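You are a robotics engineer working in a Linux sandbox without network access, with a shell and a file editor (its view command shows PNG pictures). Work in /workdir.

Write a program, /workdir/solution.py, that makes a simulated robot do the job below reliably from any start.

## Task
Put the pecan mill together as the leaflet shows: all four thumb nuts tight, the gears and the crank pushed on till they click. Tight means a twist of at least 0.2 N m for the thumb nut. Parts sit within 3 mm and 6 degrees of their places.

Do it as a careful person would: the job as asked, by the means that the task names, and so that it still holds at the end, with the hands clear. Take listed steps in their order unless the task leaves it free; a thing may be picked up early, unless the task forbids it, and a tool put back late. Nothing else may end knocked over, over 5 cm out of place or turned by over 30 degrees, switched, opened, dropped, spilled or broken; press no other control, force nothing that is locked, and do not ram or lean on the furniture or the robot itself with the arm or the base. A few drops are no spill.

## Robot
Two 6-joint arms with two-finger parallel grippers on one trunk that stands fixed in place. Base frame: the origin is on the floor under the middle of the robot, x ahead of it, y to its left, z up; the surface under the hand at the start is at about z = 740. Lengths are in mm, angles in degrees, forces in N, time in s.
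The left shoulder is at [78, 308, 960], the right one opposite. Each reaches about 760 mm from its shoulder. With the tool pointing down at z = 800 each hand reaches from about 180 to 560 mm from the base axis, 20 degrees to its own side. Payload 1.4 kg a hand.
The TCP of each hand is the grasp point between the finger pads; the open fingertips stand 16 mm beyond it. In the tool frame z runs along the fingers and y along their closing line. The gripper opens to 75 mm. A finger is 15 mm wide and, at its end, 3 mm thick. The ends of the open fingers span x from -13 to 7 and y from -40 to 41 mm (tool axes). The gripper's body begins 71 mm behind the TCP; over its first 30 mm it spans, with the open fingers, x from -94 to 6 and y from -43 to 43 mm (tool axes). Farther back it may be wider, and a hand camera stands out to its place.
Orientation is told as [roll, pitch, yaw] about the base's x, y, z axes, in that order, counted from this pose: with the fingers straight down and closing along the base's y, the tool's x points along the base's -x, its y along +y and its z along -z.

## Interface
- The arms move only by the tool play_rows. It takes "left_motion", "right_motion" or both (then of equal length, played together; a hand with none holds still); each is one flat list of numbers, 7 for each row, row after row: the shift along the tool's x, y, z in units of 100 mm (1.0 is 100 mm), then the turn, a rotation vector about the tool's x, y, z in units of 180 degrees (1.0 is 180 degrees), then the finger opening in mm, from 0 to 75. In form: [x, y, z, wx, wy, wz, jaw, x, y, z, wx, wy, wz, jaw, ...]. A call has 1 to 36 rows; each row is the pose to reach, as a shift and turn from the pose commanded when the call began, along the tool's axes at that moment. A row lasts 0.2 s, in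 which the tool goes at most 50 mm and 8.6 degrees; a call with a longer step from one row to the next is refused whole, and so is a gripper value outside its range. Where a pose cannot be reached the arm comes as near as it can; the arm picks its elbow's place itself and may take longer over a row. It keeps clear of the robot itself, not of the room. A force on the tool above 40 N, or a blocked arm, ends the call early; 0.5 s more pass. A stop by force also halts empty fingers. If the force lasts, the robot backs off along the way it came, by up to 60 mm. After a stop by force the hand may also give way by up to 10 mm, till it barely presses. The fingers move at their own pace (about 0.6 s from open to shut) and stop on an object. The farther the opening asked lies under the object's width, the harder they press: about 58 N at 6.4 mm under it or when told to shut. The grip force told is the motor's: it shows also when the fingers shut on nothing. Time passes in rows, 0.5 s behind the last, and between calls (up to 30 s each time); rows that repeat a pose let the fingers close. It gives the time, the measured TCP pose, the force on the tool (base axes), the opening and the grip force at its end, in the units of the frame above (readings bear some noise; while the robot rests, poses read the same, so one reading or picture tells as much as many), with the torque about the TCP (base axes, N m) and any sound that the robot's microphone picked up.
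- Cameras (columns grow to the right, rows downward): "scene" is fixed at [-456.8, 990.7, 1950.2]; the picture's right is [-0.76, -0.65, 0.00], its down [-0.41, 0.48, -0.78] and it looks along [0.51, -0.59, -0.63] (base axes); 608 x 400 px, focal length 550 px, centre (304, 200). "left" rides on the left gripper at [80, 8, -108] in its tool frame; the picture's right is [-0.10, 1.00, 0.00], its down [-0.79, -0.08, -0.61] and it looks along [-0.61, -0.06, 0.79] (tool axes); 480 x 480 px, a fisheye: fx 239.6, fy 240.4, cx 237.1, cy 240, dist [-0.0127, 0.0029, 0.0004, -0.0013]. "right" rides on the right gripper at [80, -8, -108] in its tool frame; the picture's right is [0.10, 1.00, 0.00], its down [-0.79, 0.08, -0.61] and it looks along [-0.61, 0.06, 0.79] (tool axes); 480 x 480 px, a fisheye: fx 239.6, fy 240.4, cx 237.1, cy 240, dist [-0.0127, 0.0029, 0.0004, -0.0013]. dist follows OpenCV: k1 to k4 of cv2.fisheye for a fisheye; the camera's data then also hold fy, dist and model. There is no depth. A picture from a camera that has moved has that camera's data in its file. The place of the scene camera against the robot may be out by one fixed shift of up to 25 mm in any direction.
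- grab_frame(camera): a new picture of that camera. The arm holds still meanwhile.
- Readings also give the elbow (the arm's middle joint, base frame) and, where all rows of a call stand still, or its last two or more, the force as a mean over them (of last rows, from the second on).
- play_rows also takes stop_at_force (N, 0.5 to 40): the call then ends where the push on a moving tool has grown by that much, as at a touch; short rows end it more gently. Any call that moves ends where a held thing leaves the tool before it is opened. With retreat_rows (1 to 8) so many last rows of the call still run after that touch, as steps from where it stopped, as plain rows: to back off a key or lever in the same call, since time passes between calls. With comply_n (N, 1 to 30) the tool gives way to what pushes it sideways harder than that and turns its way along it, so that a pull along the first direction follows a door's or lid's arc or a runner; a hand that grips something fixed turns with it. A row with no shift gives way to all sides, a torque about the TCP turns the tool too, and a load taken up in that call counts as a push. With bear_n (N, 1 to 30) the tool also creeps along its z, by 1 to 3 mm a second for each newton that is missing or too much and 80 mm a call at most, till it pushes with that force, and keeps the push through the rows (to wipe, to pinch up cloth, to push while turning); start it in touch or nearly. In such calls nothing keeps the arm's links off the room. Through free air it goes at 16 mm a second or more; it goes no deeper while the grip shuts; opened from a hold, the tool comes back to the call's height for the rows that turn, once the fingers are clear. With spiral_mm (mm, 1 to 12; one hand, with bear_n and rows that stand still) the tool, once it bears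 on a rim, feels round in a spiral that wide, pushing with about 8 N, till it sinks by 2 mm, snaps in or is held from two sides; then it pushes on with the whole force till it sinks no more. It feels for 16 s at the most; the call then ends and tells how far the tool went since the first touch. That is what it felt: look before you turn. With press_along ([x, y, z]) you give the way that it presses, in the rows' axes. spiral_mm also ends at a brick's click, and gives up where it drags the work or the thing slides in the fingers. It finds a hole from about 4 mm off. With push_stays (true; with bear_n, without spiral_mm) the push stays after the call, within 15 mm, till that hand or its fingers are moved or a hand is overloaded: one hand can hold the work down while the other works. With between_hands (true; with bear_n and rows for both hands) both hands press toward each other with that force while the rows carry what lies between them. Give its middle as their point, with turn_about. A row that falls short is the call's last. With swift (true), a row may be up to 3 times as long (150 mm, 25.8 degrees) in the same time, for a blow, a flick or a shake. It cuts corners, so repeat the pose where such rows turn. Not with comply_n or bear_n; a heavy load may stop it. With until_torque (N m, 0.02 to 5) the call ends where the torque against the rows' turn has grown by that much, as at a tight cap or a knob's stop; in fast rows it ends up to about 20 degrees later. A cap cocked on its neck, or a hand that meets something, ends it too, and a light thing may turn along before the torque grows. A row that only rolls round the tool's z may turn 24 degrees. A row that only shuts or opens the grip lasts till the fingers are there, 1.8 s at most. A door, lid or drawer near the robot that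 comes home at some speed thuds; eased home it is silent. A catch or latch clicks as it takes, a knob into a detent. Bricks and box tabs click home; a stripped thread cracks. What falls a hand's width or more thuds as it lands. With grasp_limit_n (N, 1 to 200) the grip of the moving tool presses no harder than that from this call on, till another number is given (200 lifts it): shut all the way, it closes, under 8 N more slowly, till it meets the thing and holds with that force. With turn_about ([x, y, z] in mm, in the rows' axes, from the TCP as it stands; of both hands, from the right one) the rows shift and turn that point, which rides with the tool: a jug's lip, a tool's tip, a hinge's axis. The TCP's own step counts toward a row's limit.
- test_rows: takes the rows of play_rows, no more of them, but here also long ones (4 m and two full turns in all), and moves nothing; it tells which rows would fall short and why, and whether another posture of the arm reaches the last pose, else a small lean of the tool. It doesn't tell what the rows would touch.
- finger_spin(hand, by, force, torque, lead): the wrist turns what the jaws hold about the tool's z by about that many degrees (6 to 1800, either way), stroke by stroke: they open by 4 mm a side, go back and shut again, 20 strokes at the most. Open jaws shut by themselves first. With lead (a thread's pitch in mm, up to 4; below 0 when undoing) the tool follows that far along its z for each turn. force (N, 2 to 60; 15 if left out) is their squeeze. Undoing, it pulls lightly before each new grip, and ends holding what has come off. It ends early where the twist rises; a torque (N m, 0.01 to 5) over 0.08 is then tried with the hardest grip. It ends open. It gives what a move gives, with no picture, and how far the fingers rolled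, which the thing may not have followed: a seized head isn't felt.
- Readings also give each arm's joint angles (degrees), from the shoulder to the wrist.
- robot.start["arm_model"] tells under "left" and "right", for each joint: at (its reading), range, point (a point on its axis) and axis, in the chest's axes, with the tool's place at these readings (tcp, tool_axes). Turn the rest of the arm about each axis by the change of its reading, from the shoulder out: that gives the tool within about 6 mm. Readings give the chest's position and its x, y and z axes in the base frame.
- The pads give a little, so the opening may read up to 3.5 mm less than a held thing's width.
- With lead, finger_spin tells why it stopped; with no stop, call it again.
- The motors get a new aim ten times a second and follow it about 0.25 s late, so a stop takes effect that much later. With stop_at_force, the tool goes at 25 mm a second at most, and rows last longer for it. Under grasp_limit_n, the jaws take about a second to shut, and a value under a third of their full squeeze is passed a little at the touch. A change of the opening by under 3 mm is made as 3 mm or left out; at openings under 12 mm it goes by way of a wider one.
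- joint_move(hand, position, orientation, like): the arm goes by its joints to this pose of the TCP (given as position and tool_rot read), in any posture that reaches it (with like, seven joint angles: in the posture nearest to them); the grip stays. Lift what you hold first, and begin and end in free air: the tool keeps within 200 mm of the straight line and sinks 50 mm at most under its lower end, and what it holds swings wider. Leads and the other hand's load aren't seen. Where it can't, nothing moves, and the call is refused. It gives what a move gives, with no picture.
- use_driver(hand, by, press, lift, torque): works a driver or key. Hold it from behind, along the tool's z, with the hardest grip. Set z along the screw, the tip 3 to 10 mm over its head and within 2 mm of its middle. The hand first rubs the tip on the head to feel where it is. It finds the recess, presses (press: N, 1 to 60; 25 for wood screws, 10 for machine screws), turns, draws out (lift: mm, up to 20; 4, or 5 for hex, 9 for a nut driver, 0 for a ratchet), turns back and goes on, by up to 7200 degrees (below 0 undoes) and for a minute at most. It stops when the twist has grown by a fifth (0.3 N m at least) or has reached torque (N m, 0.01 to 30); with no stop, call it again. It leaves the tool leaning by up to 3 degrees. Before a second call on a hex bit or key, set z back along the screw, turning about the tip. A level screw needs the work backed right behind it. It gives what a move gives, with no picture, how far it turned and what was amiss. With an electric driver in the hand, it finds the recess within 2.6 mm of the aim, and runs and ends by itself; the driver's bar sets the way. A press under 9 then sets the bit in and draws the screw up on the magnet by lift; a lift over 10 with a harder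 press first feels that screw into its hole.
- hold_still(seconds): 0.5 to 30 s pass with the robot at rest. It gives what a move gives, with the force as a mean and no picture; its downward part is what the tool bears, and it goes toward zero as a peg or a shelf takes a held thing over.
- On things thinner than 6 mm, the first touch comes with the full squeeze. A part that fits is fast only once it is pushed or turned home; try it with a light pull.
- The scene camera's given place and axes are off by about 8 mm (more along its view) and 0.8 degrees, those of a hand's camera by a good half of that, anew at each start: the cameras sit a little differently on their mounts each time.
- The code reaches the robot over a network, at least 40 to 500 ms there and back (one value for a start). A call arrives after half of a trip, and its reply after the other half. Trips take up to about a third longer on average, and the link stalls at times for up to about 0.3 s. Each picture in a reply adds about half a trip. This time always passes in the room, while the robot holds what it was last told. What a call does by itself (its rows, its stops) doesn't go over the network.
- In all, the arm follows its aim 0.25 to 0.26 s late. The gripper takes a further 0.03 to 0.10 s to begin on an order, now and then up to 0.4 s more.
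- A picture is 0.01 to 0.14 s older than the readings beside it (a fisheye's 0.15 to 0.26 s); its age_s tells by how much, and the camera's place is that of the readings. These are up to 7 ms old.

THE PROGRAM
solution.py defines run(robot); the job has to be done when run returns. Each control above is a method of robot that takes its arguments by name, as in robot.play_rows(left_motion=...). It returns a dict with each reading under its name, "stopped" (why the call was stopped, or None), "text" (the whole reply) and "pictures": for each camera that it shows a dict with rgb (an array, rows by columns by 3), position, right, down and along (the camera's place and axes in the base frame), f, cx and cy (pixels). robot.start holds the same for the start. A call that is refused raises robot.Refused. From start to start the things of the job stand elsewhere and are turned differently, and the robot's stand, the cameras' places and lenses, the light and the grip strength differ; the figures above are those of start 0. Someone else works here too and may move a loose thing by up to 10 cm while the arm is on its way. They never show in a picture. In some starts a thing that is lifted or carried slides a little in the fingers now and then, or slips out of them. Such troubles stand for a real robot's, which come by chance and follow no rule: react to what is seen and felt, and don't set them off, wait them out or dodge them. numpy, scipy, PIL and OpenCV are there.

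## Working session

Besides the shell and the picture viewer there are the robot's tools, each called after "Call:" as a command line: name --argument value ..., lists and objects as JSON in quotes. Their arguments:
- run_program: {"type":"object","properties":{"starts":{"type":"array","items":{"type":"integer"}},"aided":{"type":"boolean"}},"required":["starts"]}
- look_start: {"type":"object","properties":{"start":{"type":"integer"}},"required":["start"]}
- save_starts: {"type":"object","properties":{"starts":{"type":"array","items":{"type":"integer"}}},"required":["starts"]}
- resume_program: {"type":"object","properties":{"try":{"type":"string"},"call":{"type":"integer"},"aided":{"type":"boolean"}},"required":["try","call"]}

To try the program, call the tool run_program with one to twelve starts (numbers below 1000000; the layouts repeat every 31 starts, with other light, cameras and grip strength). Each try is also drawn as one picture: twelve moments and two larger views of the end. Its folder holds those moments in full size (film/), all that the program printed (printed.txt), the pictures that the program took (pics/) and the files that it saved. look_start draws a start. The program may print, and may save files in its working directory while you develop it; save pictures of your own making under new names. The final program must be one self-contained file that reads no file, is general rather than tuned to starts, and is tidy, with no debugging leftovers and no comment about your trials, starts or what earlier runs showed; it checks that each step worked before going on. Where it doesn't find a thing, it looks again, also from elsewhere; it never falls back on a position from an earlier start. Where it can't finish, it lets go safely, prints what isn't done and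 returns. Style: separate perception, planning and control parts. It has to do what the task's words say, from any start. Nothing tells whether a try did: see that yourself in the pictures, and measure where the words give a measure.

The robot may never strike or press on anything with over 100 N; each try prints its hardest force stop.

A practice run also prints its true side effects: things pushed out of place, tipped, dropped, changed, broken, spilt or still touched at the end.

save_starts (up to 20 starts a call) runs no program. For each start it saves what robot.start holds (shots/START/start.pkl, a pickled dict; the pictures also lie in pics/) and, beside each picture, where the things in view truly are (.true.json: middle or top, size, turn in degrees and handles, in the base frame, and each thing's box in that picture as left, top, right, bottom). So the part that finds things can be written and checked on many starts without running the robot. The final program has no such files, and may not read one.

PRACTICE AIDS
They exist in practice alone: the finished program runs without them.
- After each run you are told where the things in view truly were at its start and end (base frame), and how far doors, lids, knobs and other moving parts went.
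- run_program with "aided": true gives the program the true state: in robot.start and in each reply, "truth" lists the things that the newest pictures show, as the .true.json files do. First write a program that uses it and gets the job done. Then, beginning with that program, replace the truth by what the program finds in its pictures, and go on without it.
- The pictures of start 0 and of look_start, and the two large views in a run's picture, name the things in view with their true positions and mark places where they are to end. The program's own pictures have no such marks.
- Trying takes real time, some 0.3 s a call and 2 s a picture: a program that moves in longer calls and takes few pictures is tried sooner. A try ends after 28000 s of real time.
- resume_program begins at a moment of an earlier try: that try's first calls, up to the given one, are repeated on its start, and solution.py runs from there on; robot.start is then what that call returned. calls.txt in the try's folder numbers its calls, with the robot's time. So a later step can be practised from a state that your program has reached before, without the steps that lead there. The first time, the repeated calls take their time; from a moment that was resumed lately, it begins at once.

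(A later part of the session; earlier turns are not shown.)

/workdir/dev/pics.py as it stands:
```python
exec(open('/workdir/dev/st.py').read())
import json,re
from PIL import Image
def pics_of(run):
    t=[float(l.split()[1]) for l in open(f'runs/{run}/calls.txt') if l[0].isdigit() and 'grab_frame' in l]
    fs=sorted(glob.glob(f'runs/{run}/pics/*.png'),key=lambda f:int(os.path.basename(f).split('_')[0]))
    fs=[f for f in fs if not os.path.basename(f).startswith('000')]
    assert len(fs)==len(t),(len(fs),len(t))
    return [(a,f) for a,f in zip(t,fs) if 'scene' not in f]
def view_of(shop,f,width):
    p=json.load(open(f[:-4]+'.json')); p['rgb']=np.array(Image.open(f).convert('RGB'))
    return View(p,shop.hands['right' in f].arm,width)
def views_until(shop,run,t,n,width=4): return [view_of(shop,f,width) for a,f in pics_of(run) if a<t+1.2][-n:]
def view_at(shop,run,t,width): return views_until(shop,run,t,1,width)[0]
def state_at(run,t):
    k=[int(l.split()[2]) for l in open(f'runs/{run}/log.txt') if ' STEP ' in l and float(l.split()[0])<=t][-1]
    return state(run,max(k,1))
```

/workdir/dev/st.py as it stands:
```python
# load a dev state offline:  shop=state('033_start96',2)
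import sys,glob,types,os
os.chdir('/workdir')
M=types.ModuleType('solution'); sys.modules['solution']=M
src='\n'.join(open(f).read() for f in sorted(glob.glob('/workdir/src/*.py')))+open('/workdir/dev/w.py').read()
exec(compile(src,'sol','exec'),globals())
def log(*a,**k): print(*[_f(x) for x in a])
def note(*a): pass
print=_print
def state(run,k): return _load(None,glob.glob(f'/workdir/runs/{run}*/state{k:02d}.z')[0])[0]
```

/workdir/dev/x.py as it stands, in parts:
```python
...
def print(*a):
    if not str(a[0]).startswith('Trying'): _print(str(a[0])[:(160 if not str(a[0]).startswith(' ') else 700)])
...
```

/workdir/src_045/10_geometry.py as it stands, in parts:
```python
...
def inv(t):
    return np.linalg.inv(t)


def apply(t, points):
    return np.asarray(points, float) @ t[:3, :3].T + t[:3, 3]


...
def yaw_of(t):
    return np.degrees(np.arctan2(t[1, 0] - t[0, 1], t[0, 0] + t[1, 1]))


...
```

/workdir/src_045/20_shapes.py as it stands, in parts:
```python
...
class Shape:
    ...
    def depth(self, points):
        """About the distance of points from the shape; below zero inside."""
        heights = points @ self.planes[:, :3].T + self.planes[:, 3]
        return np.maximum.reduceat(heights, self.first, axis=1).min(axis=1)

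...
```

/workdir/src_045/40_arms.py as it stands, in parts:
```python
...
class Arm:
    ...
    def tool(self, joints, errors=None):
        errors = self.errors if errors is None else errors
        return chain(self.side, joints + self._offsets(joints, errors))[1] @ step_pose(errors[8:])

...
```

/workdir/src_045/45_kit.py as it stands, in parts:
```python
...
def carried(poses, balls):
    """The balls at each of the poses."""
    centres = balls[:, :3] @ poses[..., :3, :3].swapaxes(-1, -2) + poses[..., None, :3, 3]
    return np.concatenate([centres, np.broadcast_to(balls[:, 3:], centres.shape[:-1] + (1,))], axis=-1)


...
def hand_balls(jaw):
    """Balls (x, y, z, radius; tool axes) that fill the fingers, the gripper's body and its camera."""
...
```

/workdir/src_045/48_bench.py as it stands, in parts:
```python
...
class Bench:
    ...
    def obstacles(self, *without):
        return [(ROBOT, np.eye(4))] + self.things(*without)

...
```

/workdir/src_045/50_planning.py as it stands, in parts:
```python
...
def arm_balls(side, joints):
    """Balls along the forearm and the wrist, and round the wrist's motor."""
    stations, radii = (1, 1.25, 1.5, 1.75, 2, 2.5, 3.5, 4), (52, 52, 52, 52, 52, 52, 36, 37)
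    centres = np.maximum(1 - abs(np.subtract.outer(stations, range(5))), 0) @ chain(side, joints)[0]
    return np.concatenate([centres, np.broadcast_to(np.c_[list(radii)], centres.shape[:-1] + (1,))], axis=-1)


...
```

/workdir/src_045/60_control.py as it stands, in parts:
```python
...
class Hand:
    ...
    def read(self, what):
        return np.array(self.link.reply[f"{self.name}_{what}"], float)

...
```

```bash
cd /workdir && cat > /tmp/a.py <<'EOF'
exec(open('/workdir/dev/pics.py').read())
shop=state('045_start175',2); a=shop.arms[0]; b=shop.bench
print(b.mill[:2,3],yaw_of(b.mill))
for j in ([20.1,6.3,116.6,41.8,96.3,77.6],[28.4,7.1,124.5,32.9,115.5,89.9],[30,13,125,38,97,79],[33.5,17.9,128.6,36.4,97.0,79.2]):
    j=np.array(j); t=a.tool(j); print('tool',t[:3,3].round(),'x',t[:3,0].round(2),'z',t[:3,2].round(2),'mill',apply(inv(b.mill),t[:3,3]).round())
    balls=np.vstack([carried(t,hand_balls(4)),arm_balls(1,j)])
    for nm,(s,p) in zip(['robot','frame'],b.obstacles()):
        d=s.depth(apply(inv(p),balls[:,:3]))-balls[:,3]; k=d.argmin(); print('  ',nm,d[k].round(),balls[k].round(),apply(inv(t),balls[k,:3]).round(),apply(inv(b.mill),balls[k,:3]).round())
EOF
OMP_NUM_THREADS=1 python3 /tmp/a.py; grep -ah "was blocked" runs/04[1-5]*/log.txt | grep -a STOP | wc -l;  grep -ac "STOP.*was blocked" runs/04[1-5]*/log.txt | grep -v ":0"; grep -a "route lacks" runs/045_start175/log.txt
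```

```text
[423.8  20.6] -136.17901815904193
tool [390. 158. 909.] x [-0.5 -0.8 -0.2] z [ 0.4  0.  -0.9] mill [ -71. -122.  169.]
   robot 89.0 [ 218.  242. 1181.   52.] [ -43.  103. -314.] [  -5. -302.  441.]
   frame 60.0 [384. 153. 956.  10.] [ -3. -12. -46.] [ -63. -123.  216.]
tool [392. 162. 879.] x [-0.3 -0.8 -0.5] z [ 0.5  0.3 -0.8] mill [ -74. -124.  139.]
   robot 71.0 [ 204.  222. 1163.   52.] [-119.   91. -312.] [  19. -297.  423.]
   frame 26.0 [321.  62. 936.  22.] [  80.   -8. -108.] [  46. -101.  196.]
tool [325. 126. 836.] x [-0.7 -0.7 -0.2] z [ 0.2  0.1 -1. ] mill [  -1. -145.   96.]
   robot 51.0 [244.  66. 925.  22.] [  80.    8. -108.] [  98. -157.  185.]
   frame 51.0 [334. 103. 920.  17.] [ -5. -32. -82.] [   8. -121.  180.]
tool [290. 126. 799.] x [-0.7 -0.7 -0.2] z [ 0.1  0.1 -1. ] mill [  24. -169.   59.]
   robot 22.0 [215.  65. 893.  22.] [  80.    8. -108.] [ 120. -177.  153.]
   frame 36.0 [356. 104. 962.  37.] [ -59.  -61. -156.] [  -9. -108.  222.]
21
runs/041_start137/log.txt:1
runs/041_start139/log.txt:7
runs/043_start144/log.txt:1
runs/043_start147/log.txt:1
runs/044_start155/log.txt:2
runs/044_start161/log.txt:2
runs/044_start165/log.txt:1
runs/045_start173/log.txt:3
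runs/045_start175/log.txt:3
  212   route lacks 18 4 True
```

```bash
cd /workdir; ls; wc -l src/*; diff -r src src_045 && echo same; ls runs | tail -15
```

```text
__pycache__
data
dev
loc.py
mk.sh
mont.py
pics
runs
shots
solution.py
src
src_038
src_040
src_041
src_043
src_044
src_045
src_old
start0
tab.py
tab2.py
v
    14 src/00_head.py
    88 src/10_geometry.py
   117 src/20_shapes.py
   108 src/25_parts.py
   230 src/30_vision.py
   198 src/40_arms.py
    71 src/42_bench.py
   207 src/43_finder.py
   105 src/44_sights.py
   194 src/45_kit.py
   110 src/48_bench.py
   156 src/50_planning.py
   355 src/52_transfer.py
   152 src/54_millplan.py
   260 src/60_control.py
   182 src/62_shop.py
   286 src/64_handling.py
   453 src/66_fitting.py
    84 src/70_job.py
  3370 total
same
044_start164
044_start165
044_start166
045_start167
045_start168
045_start169
045_start170
045_start171
045_start172
045_start173
045_start174
045_start175
045_start176
045_start177
045_start178
```

```bash
cd /workdir; cat src/30_vision* src/44_sights*
```

```text
# ---------------------------------------------------------------- perception: pictures and edge fitting

def camera_pose(picture):
    axes = np.column_stack([picture[k] for k in ("right", "down", "along")])
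    return pose(picture["position"], Rotation.from_matrix(axes).as_matrix())


def pixel_grid(columns, rows):
    return np.dstack(np.meshgrid(np.arange(columns), np.arange(rows)))


class View:
    """One picture of a hand's fisheye. Points are given in the camera's axes: right, down, along."""

    def __init__(self, picture, arm, width):
        self.rgb = cv2.GaussianBlur(np.asarray(picture["rgb"], np.uint8), (0, 0), 0.7)
        self.focal = np.array([picture["f"], picture["fy"]])
        self.centre = np.array([picture["cx"], picture["cy"]])
        self.dist = picture["dist"]
        self.size = np.array(self.rgb.shape[1::-1])
        self.arm, self.joints = arm, solve(arm.side, camera_pose(picture) @ inv(arm.told_mount))
        self.fingers = hand_shape(round(width))

    @property
    def camera(self):
        return self.arm.tool(self.joints) @ self.arm.mount

    @property
    def hand(self):
        """The hand as a screen: a shape, its place in the camera's axes, and a margin."""
        return self.fingers, inv(self.arm.mount), 1.5

    @cached_property
    def open_sight(self):
        """The pixels that lie within the lens's circle and are not taken by the hand."""
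        mask = cv2.dilate(silhouette(self, *self.hand[:2]), np.ones((7, 7))) == 0
        pixels = pixel_grid(*self.size)
        return mask & self.covers(pixels) & (self.rays(pixels) @ self.arm.mount[2, :3] > 0.2)

    def on_plane(self, pixels, z=TABLE):
        """Where the rays of pixels meet a level plane; far away for rays that do not."""
        camera = self.camera
        rays = self.rays(pixels) @ camera[:3, :3].T
        return camera[:3, 3] + rays * ((z - camera[2, 3]) / np.minimum(rays[..., 2:], -0.02))

    @cached_property
    def _tint(self):
        red, green, blue = np.moveaxis(np.log(np.float32(self.rgb) + 8), 2, 0)
        tint = np.dstack([(red + green + blue) / 3, red - green, blue - green])
        coarse, spots = tint[::4, ::4], self.on_plane(pixel_grid(*self.size)[::4, ::4])
        bench = self.open_sight[::4, ::4] & (abs(spots[..., 0] - 550) < 400) & (abs(spots[..., 1]) < 900)
        like = bench & (abs(coarse[..., 1] - 0.27) < 0.22) & (coarse[..., 2] < -0.12)
        wood = np.median(coarse[like | (like.sum() < 50)], axis=0)
        for blur in (14, 7):
            weight = np.float32(bench * np.exp(-0.5 * np.sum(((coarse - wood) / (0.35, 0.05, 0.08)) ** 2, axis=2)))[..., None]
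            wood = cv2.GaussianBlur(coarse * weight, (0, 0), blur) + 0.02 * wood
            wood /= cv2.GaussianBlur(weight, (0, 0), blur)[..., None] + 0.02
        return np.int8(np.clip(60 * (tint - cv2.resize(wood, tuple(self.size))), -127, 127))

    def tint(self, window):
        """How much lighter, redder and bluer than the bench's wood around it each pixel is (logarithms)."""
        return self._tint[window] / np.float32(60)

    def _stretch(self, angle):
        return np.polyval(list(self.dist[::-1]) + [1], angle * angle)

    def project(self, points):
        off = np.hypot(points[..., 0], points[..., 1]) + 1e-9
        angle = np.minimum(np.arctan2(off, points[..., 2]), 1.5)
        return self.centre + self.focal * points[..., :2] * (angle * self._stretch(angle) / off)[..., None]

    def rays(self, pixels):
        flat = (np.asarray(pixels, float) - self.centre) / self.focal
        off = np.linalg.norm(flat, axis=-1, keepdims=True) + 1e-9
        angle = off
        for _ in range(4):
            angle = off / self._stretch(angle)
        return np.concatenate([flat / off * np.sin(angle), np.cos(angle)], axis=-1)

    def covers(self, pixels, border=4):
        inside = np.all((pixels > border) & (pixels < self.size - 1 - border), axis=-1)
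        return inside & (np.linalg.norm((pixels - self.centre) / self.focal, axis=-1) < 1.05)

    def sample(self, pixels, image=None):
        pixels = np.asarray(pixels, np.float32)
        grid = pixels.reshape(pixels.shape[0], -1, 2)
        image = self.rgb if image is None else image
        values = cv2.remap(image, grid[..., 0], grid[..., 1], cv2.INTER_LINEAR, borderMode=cv2.BORDER_REPLICATE)
        return np.float32(values).reshape(pixels.shape[:-1] + image.shape[2:])


def visible_edges(view, shape, place, screens=()):
    """The edge points of a shape at a place (camera axes) that neither it nor the screens hide."""
    eye = inv(place)[:3, 3]
    points, tangents = shape.outline(eye)
    keep = view.covers(view.project(apply(place, points)))
    keep &= abs(np.sum(unit(points - eye) * tangents, axis=1)) < 0.97
    keep[keep] = ~shape.hides(points[keep], eye)
    for screen, at, margin in screens:
        there = inv(at)
        keep[keep] = ~screen.hides(apply(there @ place, points[keep]), there[:3, 3], margin)
    return points[keep], tangents[keep]


def edge_geometry(view, place, points, tangents):
    """Pixels of edge points, the edges' normals there, and how a step of the shape moves them along these."""
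    seen = apply(place, points)
    pixels = view.project(seen)
    rates = np.stack([(view.project(seen + 0.01 * place[:3, k]) - pixels) / 0.01 for k in range(3)], axis=-1)
    along = unit(np.einsum("nij,nj->ni", rates, tangents))
    normals = np.c_[-along[:, 1], along[:, 0]]
    pull = np.einsum("ni,nij->nj", normals, rates)
    return pixels, normals, np.c_[pull, np.radians(1) * np.cross(points, pull)]


def edge_strength(view, pixels, normals, reach):
    """Colour contrast across each edge point at half-pixel offsets along its normal."""
    offsets = np.arange(-2 * reach - 2, 2 * reach + 3) / 2
    along = np.c_[normals[:, 1], -normals[:, 0]]
    lines = pixels[:, None] + normals[:, None] * offsets[None, :, None]
    colours = sum(view.sample(lines + k * along[:, None]) for k in (-1.5, 0, 1.5)) / 3
    change = np.linalg.norm(colours[:, 4:] - colours[:, :-4], axis=-1)
    level = np.linalg.norm(colours.mean(axis=1), axis=-1, keepdims=True)
    return offsets[2:-2], change / (0.5 * level + 40)


def find_edges(view, pixels, normals, reach):
    """For each edge point the offsets of the three strongest picture edges near it, and their weights."""
    offsets, strength = edge_strength(view, pixels, normals, reach)
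    before, middle, after = strength[:, :-2], strength[:, 1:-1], strength[:, 2:]
    peaks = np.where((middle > before) & (middle >= after), middle, 0.0)
    best = np.argsort(-peaks, axis=1)[:, :3]
    rows = np.arange(len(pixels))[:, None]
    fine = 0.25 * (before - after) / np.minimum(before - 2 * middle + after, -1e-6)
    weight = np.clip((peaks[rows, best] - 0.04) / 0.16, 0, None)
    return offsets[1:-1][best] + np.clip(fine[rows, best], -0.25, 0.25), np.minimum(weight, weight ** 0.3)


Fit = namedtuple("Fit", "place score count info")


def fit_shape(view, shape, guess, doubt, screens=(), reaches=(10, 6, 3, 2), start=None):
    """Moves a shape from a guessed place (camera axes; doubt: its covariance) onto the picture's edges."""
    place = guess if start is None else start
    prior = np.linalg.inv(doubt)
    for reach in reaches:
        points, tangents = visible_edges(view, shape, place, screens)
        if len(points) < 8:
            return Fit(guess, 0.0, 0, np.zeros((6, 6)))
        pixels, normals, rates = edge_geometry(view, place, points, tangents)
        offsets, weights = find_edges(view, pixels, normals, reach)
        drift, step = pose_step(inv(guess) @ place), np.zeros(6)
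        trust = min(1.0, 40 / len(points))
        for width in np.geomspace(0.6 * reach, max(0.5, 0.2 * reach), 6):
            misses = offsets - (rates @ step)[:, None]
            votes = weights * np.exp(-0.5 * (misses / width) ** 2)
            votes /= votes.sum(axis=1, keepdims=True) + 0.2
            scale = trust / (0.6 * width) ** 2
            info = scale * rates.T @ (rates * votes.sum(axis=1)[:, None])
            step += np.linalg.solve(info + prior, scale * rates.T @ (votes * misses).sum(axis=1) - prior @ (drift + step))
        place = place @ step_pose(step)
    misses = offsets - (rates @ step)[:, None]
    score = np.mean(np.max(np.minimum(weights, 1) * np.exp(-0.5 * (misses / 0.8) ** 2), axis=1))
    return Fit(place, score, len(points), info)


def silhouette(view, shape, place, pieces=None):
    """The part of the picture that a shape, or some pieces of it, cover."""
    mask = np.zeros(tuple(view.size[::-1]), np.uint8)
    for piece in shape.pieces if pieces is None else pieces:
        if len(piece.corners):
            points = apply(place, np.vstack([piece.corners, piece.edges.mean(axis=1)]))
            if points[:, 2].min() > 5:
                cv2.fillConvexPoly(mask, cv2.convexHull(np.round(8 * view.project(points)).astype(np.int32)), 1, shift=3)
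    return mask


def swing(view, place, shape, by):
    """The place that a shape has if the camera is turned till it shows so many pixels farther."""
    ray = unit(apply(place, shape.centre))
    aim = view.rays(view.project(ray) + by)
    return pose(rotation=Rotation.from_rotvec(np.cross(ray, aim)).as_matrix()) @ place


def slide_onto(view, shape, place, evidence, reach):
    """Slides a shape across the picture to where it covers the most evidence (1 for it, -1 against it)."""
    mask = silhouette(view, shape, place)
    x, y, w, h = cv2.boundingRect(mask)
    if not w:
        return place, 0.0
    window = cv2.getRectSubPix(evidence, (w + 2 * reach, h + 2 * reach), (x + (w - 1) / 2, y + (h - 1) / 2))
    _, best, _, at = cv2.minMaxLoc(cv2.matchTemplate(window, np.float32(mask[y:y + h, x:x + w]), cv2.TM_CCORR))
    return swing(view, place, shape, np.array(at) - reach), best


def contrast_maps(rgb):
    """For eight directions, how surely each pixel lies on an edge across that direction."""
    level = 0.5 * np.linalg.norm(rgb, axis=2) + 40
    across, down = [cv2.Sobel(rgb, -1, *axis, scale=0.25) for axis in ((1, 0), (0, 1))]
    xx, xy, yy = [np.sum(a * b, axis=2) / level ** 2 for a, b in ((across, across), (across, down), (down, down))]
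    along = [c * c * xx + 2 * c * s * xy + s * s * yy for c, s in circle(1, 0, 8, arc=(0, 180))[:-1, :2]]
    maps = np.sqrt(np.maximum(np.float32(along), 0))
    return [cv2.GaussianBlur(m, (0, 0), 1.0) for m in np.clip((maps - np.roll(maps, 4, axis=0) - 0.02) / 0.15, 0, 1)]


def likely_shifts(view, shape, place, screens, reach, count=3):
    """The places, slid across the picture by up to so many pixels, where a shape's edges meet the most contrast, and how much."""
    points, tangents = visible_edges(view, shape, place, screens)
    if len(points) < 8:
        return [(place, 0.0)]
    every = len(points) // 150 + 1
    pixels, normals, _ = edge_geometry(view, place, points[::every], tangents[::every])
    pixels = np.round(pixels).astype(int)
    low, span = pixels.min(axis=0), 2 * reach + 1
    maps = contrast_maps(view.sample(pixel_grid(*np.ptp(pixels, axis=0) + span) + low - reach))
    turns = np.round(np.arctan2(normals[:, 1], normals[:, 0]) / np.pi * len(maps)).astype(int) % len(maps)
    sums = sum(maps[k][y:y + span, x:x + span] for k, (x, y) in zip(turns, pixels - low))
    peaks = np.argwhere(sums >= cv2.dilate(sums, np.ones((5, 5))))
    return [(swing(view, place, shape, (x - reach, y - reach)), sums[y, x] / len(pixels))
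            for y, x in peaks[np.argsort(-sums[tuple(peaks.T)])[:count]]]


def search_shape(view, shape, guess, doubt, screens, reach):
    """Fits a shape that may show up to so many pixels away from where it is guessed."""
    def merit(fit):
        drift = pose_step(inv(guess) @ fit.place)
        return fit.score - 0.005 * min(drift @ np.linalg.solve(doubt, drift), 20)

    starts = [place for place, _ in likely_shifts(view, shape, guess, screens, reach, 1 + reach // 8)] + [guess] * (reach > 10)
    return max((fit_shape(view, shape, guess, doubt, screens, (4, 3, 2), start) for start in starts), key=merit)
# ---------------------------------------------------------------- perception: taking stock, and close looks

def take_stock(views, wanted, bench, calibration, around=None, reach=220, mark=1.0):
    """Looks for so many parts of each kind, all over the bench or round a spot, on which a poorer match than the mark will do.

    Returns the finds, and the spots at which something nearly matched.
    """
    def passes(find):
        if Part(find.kind, find.place, bench.tried[find.kind]).strikes > 4:
            return find.score > 1
        return find.score > (0.85 if around is not None and np.linalg.norm(find.place[:2, 3] - around[:2]) < 12 else mark)

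    things = [thing for thing in bench.things() if thing[0] is not CRADLE or not set(ROLLERS) & set(wanted)] + [(CHEST, np.eye(4))]
    window = () if around is None else (around[:2] - reach, around[:2] + reach)
    votes, found, doubtful = PaintVotes(views, [things[0], things[-1]], *window), [], []
    for kind, count in wanted.items():
        finds = find_parts(kind, count, kind in bench.handled, votes, views, things, calibration)
        sure = [find for find in finds if passes(find)]
        found, things = found + sure, things + [(kind.shape, find.place) for find in sure]
        doubtful += [find.place[:3, 3] for find in finds if not passes(find)]
    return found, doubtful


def settle(finds, calibration):
    """Calibrates the arms on found parts as well, and gives the places that follow."""
    marks = [Landmark(find.place, find.kind.lift) for find in finds]
    for mark, find in zip(marks, finds):
        for view, fit in find.sightings:
            if fit.score > 0.45:
                calibration.add(view, mark, fit)
    calibration.solve(3)
    return [mark.place for mark in marks]


def least_seen(views, bench, count, around=None):
    """The free spots within reach, or round a spot, that the pictures show the worst."""
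    grid, things = bench_grid(CELL, TABLE + 10)[:, :, 0], bench.things() + [(CHEST, np.eye(4))]
    seen = 0.0
    for view in views:
        points = apply(inv(view.camera), grid)
        seen = seen + view.sample(view.project(points), np.uint8(sight_lines(view, things))) / np.linalg.norm(points, axis=-1) ** 4
    near = np.min([np.linalg.norm(CELLS - arm_base(side)[:2], axis=-1) for side in SIGNS], axis=0) < 750
    near &= around is None or np.linalg.norm(CELLS - around[:2], axis=-1) < 170
    taken = np.any([footprint(thing) for thing in things[:-1]], axis=0)
    free = near & (distance_transform_edt(~bench.top) < 120 / CELL) & (distance_transform_edt(~taken) > 12 / CELL)
    seen = np.where(free & (bench.clutter[0][0].depth(grid.reshape(-1, 3) + 40 * Z).reshape(free.shape) > 0), seen, np.inf)
    for _ in range(count):
        spot = grid[np.unravel_index(seen.argmin(), seen.shape)]
        seen = np.where(np.linalg.norm(grid - spot, axis=-1) < 130, np.inf, seen)
        yield spot


def sight_part(view, kind, place, things, doubt):
    """Where a part is, near a place, by one picture from close by; and how well it matches: above 1 is a match."""
    screens = screens_for(view, near_things(things, place[:3, 3]))
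    fit = search_shape(view, kind.shape, inv(view.camera) @ place, doubt, screens, 24)
    score = (fit.score + 0.3 * paint_match(view, kind.shape, fit.place, screens)) / kind.pass_mark
    note(view, f"{kind.name} {score:.2f} {fit.count}", (kind.shape, fit.place, screens))  #D
    return merge(place, doubt, [(view.camera @ fit.place, fit_noise(fit))]), score


def sight_held(view, kind, tool, doubt, usual):
    """The hand's pose in the axes of the part that it holds, its match, and whether the part has slid in the fingers.

    The doubt says how far the given pose may be out along the camera's line of sight, and in its lean.
    """
    def doubts(across, along, lean):
        carry = adjoint(tool @ spin(Y, -36))
        return carry @ spread(across, 0.5, along, 1.5, lean, 1.5) @ carry.T

    guess, screens = inv(tool @ view.arm.mount), [view.hand]
    reaches, doubt = ((4, 3, 2), 0.25) if kind.small else ((10, 6, 3, 2), min(doubt, 1))
    best = kept = fit_shape(view, kind.shape, guess, doubts(2, 1.4 * doubt, 3 * doubt), screens, reaches)
    for angle in (0, 12, -12, 24, -24, 36, -36)[:1 if kind.small else 7] if kept.score < 0.85 * usual else ():
        turned = inv(view.arm.mount) @ spin(Y, angle) @ inv(tool)
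        slid = search_shape(view, kind.shape, turned, doubts(6, 0.5, 1) if kind.small else doubts(6, 6, 6), screens, 20)
        step = pose_step(view.arm.mount @ kept.place @ inv(view.arm.mount @ slid.place))
        if abs(step[1]) < 3 and np.linalg.norm(step[[0, 2, 4]]) > 3:
            best = max(best, slid._replace(score=slid.score - 0.08 - abs(angle) / 600), key=lambda fit: fit.score)
    return inv(view.arm.mount @ best.place), best.score, best is not kept


def sight_grip(view, kind, grip, tool, fingers, things):
    """The pose of another hand, which stands at a tool pose, in the axes of the part that it holds; and its match."""
    doubt = adjoint(grip) @ (spread(4, 2, 4, 1, 1, 1) if kind.small else spread(5, 1, 5, 1.5, 5, 1.5)) @ adjoint(grip).T
    seen, match = max((sight_part(view, kind, tool @ spin(Y, angle) @ inv(grip), things + [(fingers, tool)], doubt)
                       for angle in (0, 7, -7, 14, -14)[:1 if kind.small else 5]), key=lambda sight: sight[1])
    return inv(seen) @ tool, match


FRAME_WITH_HOPPER = Shape(frame_pieces() + [piece.moved(shift(z=TOP)) for piece in hopper_pieces()], 4.0)


def sight_mill(view, bench, calibration, held=(), sideways=3.0, yaw=1.0):
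    """Where the mill stands by one picture from close by, and how well it matches."""
    shape = FRAME_WITH_HOPPER if HOPPER_SEAT in bench.seated else FRAME
    screens = screens_for(view, near_things(bench.things(HOPPER_SEAT)[1:], bench.mill[:3, 3]) + list(held))
    guess, doubt = inv(view.camera) @ bench.mill, calibration.doubt(view, bench.mill) + bench_doubt(bench.mill, sideways, 0.5, yaw)
    fit = fit_shape(view, shape, guess, doubt, screens, (8, 5, 3, 2, 2))
    for angle in (0, -4 * yaw, 4 * yaw):
        if fit.score < 0.55:
            start = likely_shifts(view, shape, guess @ spin(Z, angle), screens, 36, 1)[0][0]
            fit = max(fit, fit_shape(view, shape, guess, 4 * doubt, screens, (10, 6, 3, 2, 2), start), key=lambda f: f.score)
    note(view, f"mill {fit.score:.2f} {fit.count}", (shape, fit.place, screens), *[(s, inv(view.camera) @ p, [view.hand]) for s, p in held])  #D
    return view.camera @ fit.place, fit.score
```

```bash
cd /workdir; diff -r src src_045 && echo same; cat src/25_parts* src/20_shapes*; ls runs/045_start167 | head; ls runs/045_start167/pics | wc -l
```

```text
same
# ---------------------------------------------------------------- the kit and the hand
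# The mill's axes: origin on the bench under the rollers' gap, x along the mill, -y to its front, z up.

TABLE = 740.0
FLOOR, SILL, TOP, STUD_TOP = 5.5, 89.3, 149.4, 169.2
KNOB_OUT = 17.3  # how far the catch box's knob stands out
SLOT_Y, AXLE_X, AXLE_Z, PLATE = 44.0, 20.0, 114.2, 4.0
STUDS = [(x, y) for y in (44.0, -44.0) for x in (-74.0, 74.0)]
LEVEL = spin(X, 90)  # lays a z axis level, pointing to the front
SIGNS = (1, -1)


def frame_pieces():
    pieces = [box((-100, 100), (-76, 64), (2, FLOOR)), box((-40, 40), (-53, -35), (54.5, SILL)),
              box((-40, 40), (35, 53), (FLOOR, SILL))]
    for i in SIGNS:
        pieces.append(box((i * 44, i * 50), (-35, 35), (FLOOR, TOP)))
        for j in SIGNS:
            pieces += [box((i * 40, i * 88), (j * 35, j * 53), (FLOOR, TOP)),
                       box((i * 34.7, i * 40), (j * 49.5, j * 53), (SILL, TOP)),
                       box((i * 34.7, i * 40), (j * 35, j * 38.5), (SILL, TOP))]
    return pieces + [barrel(2.7, (TOP, STUD_TOP), stud) for stud in STUDS]


def bearing_pieces(paint, height, notched_on_top):
    notched, plain, sense = (height, 0, -1) if notched_on_top else (0, height, 1)
    arcs = [circle(5.6, 0, 6, (x, notched), (0, 180 * sense))[:, :2] for x in (AXLE_X, -AXLE_X)]
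    face = np.vstack([(-39, plain), (39, plain), (39, notched), *arcs, (-39, notched), (-39, plain)])
    edges = [line(np.insert(face, 1, y, axis=1)) for y in (-5, 5)]
    edges += [line([(x, -5, z), (x, 5, z)]) for x, z in face[:-1] if abs(z - notched) < 0.1 or z == plain]
    return [Piece(box((-39, 39), (-5, 5), (0, height)).corners, paint=paint)] + edges


def box_pieces():
    walls = [box((-35.5, 35.5), ys, (2, 44)) for ys in ((-41, -37.8), (54.8, 58))]
    walls += [box((i * 32.3, i * 35.5), (-37.8, 54.8), (2, 44)) for i in SIGNS]
    knob = [barrel(3.2, (41, 50), (0, 22)).moved(LEVEL), barrel(8, (50, 41 + KNOB_OUT), (0, 22)).moved(LEVEL)]
    return painted("wooden", box((-35.5, 35.5), (-41, 58), (0, 2)), *walls) + painted("brass", *knob)


def roller_pieces(paint, crank_end):
    shaft = [barrel(4.8, (-53, -32.4), rims=(True, False)), barrel(4.8, (32.4, 55), rims=(False, False)),
             barrel(3.9, (55, 73), rims=(False, not crank_end))] + [barrel(2.9, (73, 90), rims=(False, True))] * crank_end
    return [piece.moved(LEVEL) for piece in painted(paint, barrel(18, (-32.4, 32.4))) + painted("grey", *shaft)]


def cradle_pieces():
    """What the rollers lie on, in the axes of either roller."""
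    return [box((-20, 20), (i * 38, i * 49), (-29, -3)) for i in SIGNS]


def sheet(xs, ys, zs):
    """A thin slab, of which only the upper edges show."""
    slab = box(xs, ys, zs)
    return Piece(slab.corners, slab.edges[4:8])


def hopper_pieces():
    def strip(half, z):
        return np.array([(-half, -half, z), (half, -half, z), (half - 3.2, 3.2 - half, z), (3.2 - half, 3.2 - half, z)])

    walls = [prism(strip(29, PLATE), strip(39.1, 59.5)).moved(spin(Z, 90 * k)) for k in range(4)]
    holes = [line(circle(3.6, PLATE, 12, stud)) for stud in STUDS] + [line(circle(19.7, PLATE))]
    return painted("grey", sheet((-88, 88), (-53, 53), (0, PLATE)), *walls) + holes


def guard_pieces():
    bars = [sheet((-25, 25), (y - 2, y + 2), (0, 4)).moved(spin(Z, a)) for y in (-23, 0, 23) for a in (0, 90)]
    return painted("white", barrel(6.8, (27.5, 44.5)), barrel(2.9, (4, 27.5)), *bars)


def lid_pieces():
    return painted("brown", barrel(12, (25, 36)), barrel(6.4, (13, 25))) + [box((-41, 41), (-41, 41), (8.5, 13))]


def gear_pieces(paint):
    return painted(paint, barrel(18.9, (0, 9)), barrel(10.1, (9, 20))) + [line(circle(4, 20, 12)), line(circle(21.5, 9, 40))]


def nut_pieces():
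    return painted("black", barrel(13.1, (5, 17)), Piece(barrel(6, (0, 5)).corners)) + [line(circle(2.8, 17, 12))]


def crank_pieces():
    handle = barrel(6.5, (4.5, 29), (0, -59), 10.2, (True, False)), barrel(10.2, (29, 46), (0, -59), 7.8, (False, True))
    return painted("brown", *handle) + painted("grey", barrel(10.6, (0, 16)), box((-6.3, 6.3), (-64, 0), (0.5, 4.5)))


# A finger's sections, in tool axes: z, its sloping back's x, its straight front's x, its thickness.
FINGER = [(15.5, -6, 5, 2.6), (8, -12.5, 6.5, 2.8), (0, -19.3, 7, 3.9), (-10, -25.7, 7, 5.4), (-20, -32.1, 7, 8.6),
          (-30, -40.6, 7, 13), (-40, -49.3, 7, 17.2), (-50, -61.1, 7, 21.3), (-60, -80, 7, 23.7)]


@lru_cache(maxsize=64)
def hand_shape(jaw):
    """The fingers at an opening and the gripper's body, as the hand's own camera sees them."""
    pieces = [Piece(box((-94, 7), (-50, 50), (-101, -62)).corners)]
    for side in SIGNS:
        rings = [np.array([(front, side * (jaw / 2 + relief), z), (front, side * (jaw / 2 + thick), z),
                           (back, side * (jaw / 2 + relief + 2), z), (back, side * (jaw / 2 + relief), z)])
                 for z, back, front, thick in FINGER for relief in [max(0, -20 - z) / 20]]
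        pieces += [Piece(np.vstack(pair)) for pair in zip(rings, rings[1:])]
        pieces += [line([r[1] for r in rings[:-1]]), line([r[3] for r in rings[:-2]]), line(rings[0][:2])]
    return Shape(pieces, 1.5)


FRAME, CRADLE = Shape(frame_pieces(), 4.0), Shape(cradle_pieces())
CHEST = Shape([Piece(box((60, 155), (y, y + 110), (825, 895)).corners) for y in range(-440, 440, 110)])
# ---------------------------------------------------------------- shapes

class Piece:
    """A convex solid (its face planes), with its sharp edges and its round limbs."""

    def __init__(self, corners=None, edges=(), limbs=(), paint=None):
        self.paint = paint
        self.corners = np.zeros((0, 3)) if corners is None else np.array(corners, float)
        self.edges = np.array(edges, float).reshape(-1, 2, 3)
        self.limbs = np.array(limbs, float).reshape(-1, 8)

    def planes(self):
        faces = ConvexHull(self.corners).equations
        return faces[np.unique(faces.round(4) + 0.0, axis=0, return_index=True)[1]]

    def moved(self, t):
        limbs = np.c_[apply(t, self.limbs[:, :3]), self.limbs[:, 3:6] @ t[:3, :3].T, self.limbs[:, 6:]]
        return Piece(apply(t, self.corners), apply(t, self.edges), limbs, self.paint)


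def painted(paint, *pieces):
    return [Piece(piece.corners, piece.edges, piece.limbs, paint) for piece in pieces]


def loop(points):
    return list(zip(points, np.roll(points, -1, axis=0)))


def prism(foot, top):
    return Piece(list(foot) + list(top), loop(foot) + loop(top) + list(zip(foot, top)))


def box(xs, ys, zs):
    plan = [(xs[0], ys[0]), (xs[1], ys[0]), (xs[1], ys[1]), (xs[0], ys[1])]
    return prism(*[[(x, y, z) for x, y in plan] for z in zs])


def circle(radius, z, count=24, centre=(0, 0), arc=(0, 360)):
    angles = np.radians(np.linspace(*arc, count + 1))
    return np.c_[centre[0] + radius * np.cos(angles), centre[1] + radius * np.sin(angles), np.full(count + 1, z)]


def line(points):
    """An edge that belongs to no solid of its own, such as the rim of a hole."""
    return Piece(edges=list(zip(points[:-1], points[1:])))


def barrel(radius, zs, centre=(0, 0), top_radius=None, rims=(True, True)):
    """A cylinder or a cone's stump along z."""
    radii = (radius, radius if top_radius is None else top_radius)
    count = int(np.clip(3 * max(radii), 12, 48))
    edges = [e for r, z, rim in zip(radii, zs, rims) if rim for e in line(circle(r, z, count, centre)).edges]
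    rungs = max(1, round(abs(zs[1] - zs[0]) / 3))
    slope = (radii[1] - radii[0]) / (zs[1] - zs[0])
    limbs = [(*centre, zs[0] + (zs[1] - zs[0]) * s, 0, 0, 1, radii[0] + (radii[1] - radii[0]) * s, slope)
             for s in (np.arange(rungs) + 0.5) / rungs]
    return Piece(np.vstack([circle(r, z, 12, centre)[:-1] for r, z in zip(radii, zs)]), edges, limbs)


class Shape:
    """A rigid thing made of pieces: it tells what it hides and where its edges run."""

    def __init__(self, pieces, pitch=3.0):
        self.pieces = pieces
        solids = [p.planes() for p in pieces if len(p.corners)]
        self.planes = np.vstack(solids)
        self.first = np.cumsum([0] + [len(s) for s in solids[:-1]])
        self.corners = np.vstack([p.corners for p in pieces])
        self.centre = (self.corners.min(0) + self.corners.max(0)) / 2
        self.radius = np.linalg.norm(self.corners - self.centre, axis=1).max()
        self.limbs = np.vstack([p.limbs for p in pieces])
        self.edges = np.vstack([p.edges for p in pieces])
        spans = self.edges[:, 1] - self.edges[:, 0]
        counts = np.maximum(1, np.round(np.linalg.norm(spans, axis=1) / pitch)).astype(int)
        index = np.repeat(np.arange(len(counts)), counts)
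        share = (np.arange(len(index)) - (np.cumsum(counts) - counts)[index] + 0.5) / counts[index]
        points, tangents = self.edges[index, 0] + spans[index] * share[:, None], unit(spans[index])
        marks = np.concatenate([np.full(len(p.edges), not len(p.corners)) for p in pieces])[index]
        keep = marks | self._creased(points, tangents) if len(points) else marks
        self.points, self.tangents, self.index, self.share = points[keep], tangents[keep], index[keep], share[keep]

    def _creased(self, points, tangents):
        """False where an edge is buried in another piece or lies flush with it."""
        u = unit(np.cross(tangents, (0.31, 0.57, 0.76)))
        v = np.cross(tangents, u)
        angles = np.linspace(0, 2 * np.pi, 24, endpoint=False)
        filled = np.mean([self.depth(points + 0.3 * (np.cos(a) * u + np.sin(a) * v)) < 1e-6 for a in angles], axis=0)
        return (abs(filled - 0.5) > 0.05) & (filled < 0.93)

    def depth(self, points):
        """About the distance of points from the shape; below zero inside."""
        heights = points @ self.planes[:, :3].T + self.planes[:, 3]
        return np.maximum.reduceat(heights, self.first, axis=1).min(axis=1)

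    def hides(self, points, eye, margin=-0.15):
        """Which points lie behind the shape, grown by the margin, as seen from the eye."""
        there = points @ self.planes[:, :3].T + self.planes[:, 3] - margin
        here = self.planes[:, :3] @ eye + self.planes[:, 3] - margin
        rate = there - here
        cut = -here / np.where(abs(rate) < 1e-9, 1e-9, rate)
        enter = np.maximum.reduceat(np.where(rate < 0, cut, 0.0), self.first, axis=1)
        leave = np.minimum.reduceat(np.where(rate >= 0, cut, 1.0), self.first, axis=1)
        return (np.maximum(enter, 0) < np.minimum(leave, 1)).any(axis=1)

    def outline(self, eye):
        """Points and tangents of all edges and limbs, for an eye given in the shape's axes."""
        centre, axis, radius, slope = np.split(self.limbs, [3, 6, 7], axis=1)
        along = np.sum((eye - centre) * axis, axis=1, keepdims=True)
        across = eye - centre - along * axis
        cosine = (radius + slope * along) / (np.linalg.norm(across, axis=1, keepdims=True) + 1e-9)
        seen = abs(cosine[:, 0]) < 0.95
        points, tangents = [self.points], [self.tangents]
        for side in (1, -1):
            out = cosine * unit(across) + side * np.sqrt(np.maximum(0, 1 - cosine ** 2)) * np.cross(axis, unit(across))
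            points.append((centre + radius * out)[seen])
            tangents.append(unit(axis + slope * out)[seen])
        return np.vstack(points), np.vstack(tangents)
calls.txt
film
film.png
log.txt
n0180_000.jpg
n0183_001.jpg
n0190_002.jpg
n0224_003.jpg
n0269_004.jpg
n0280_005.jpg
488
```

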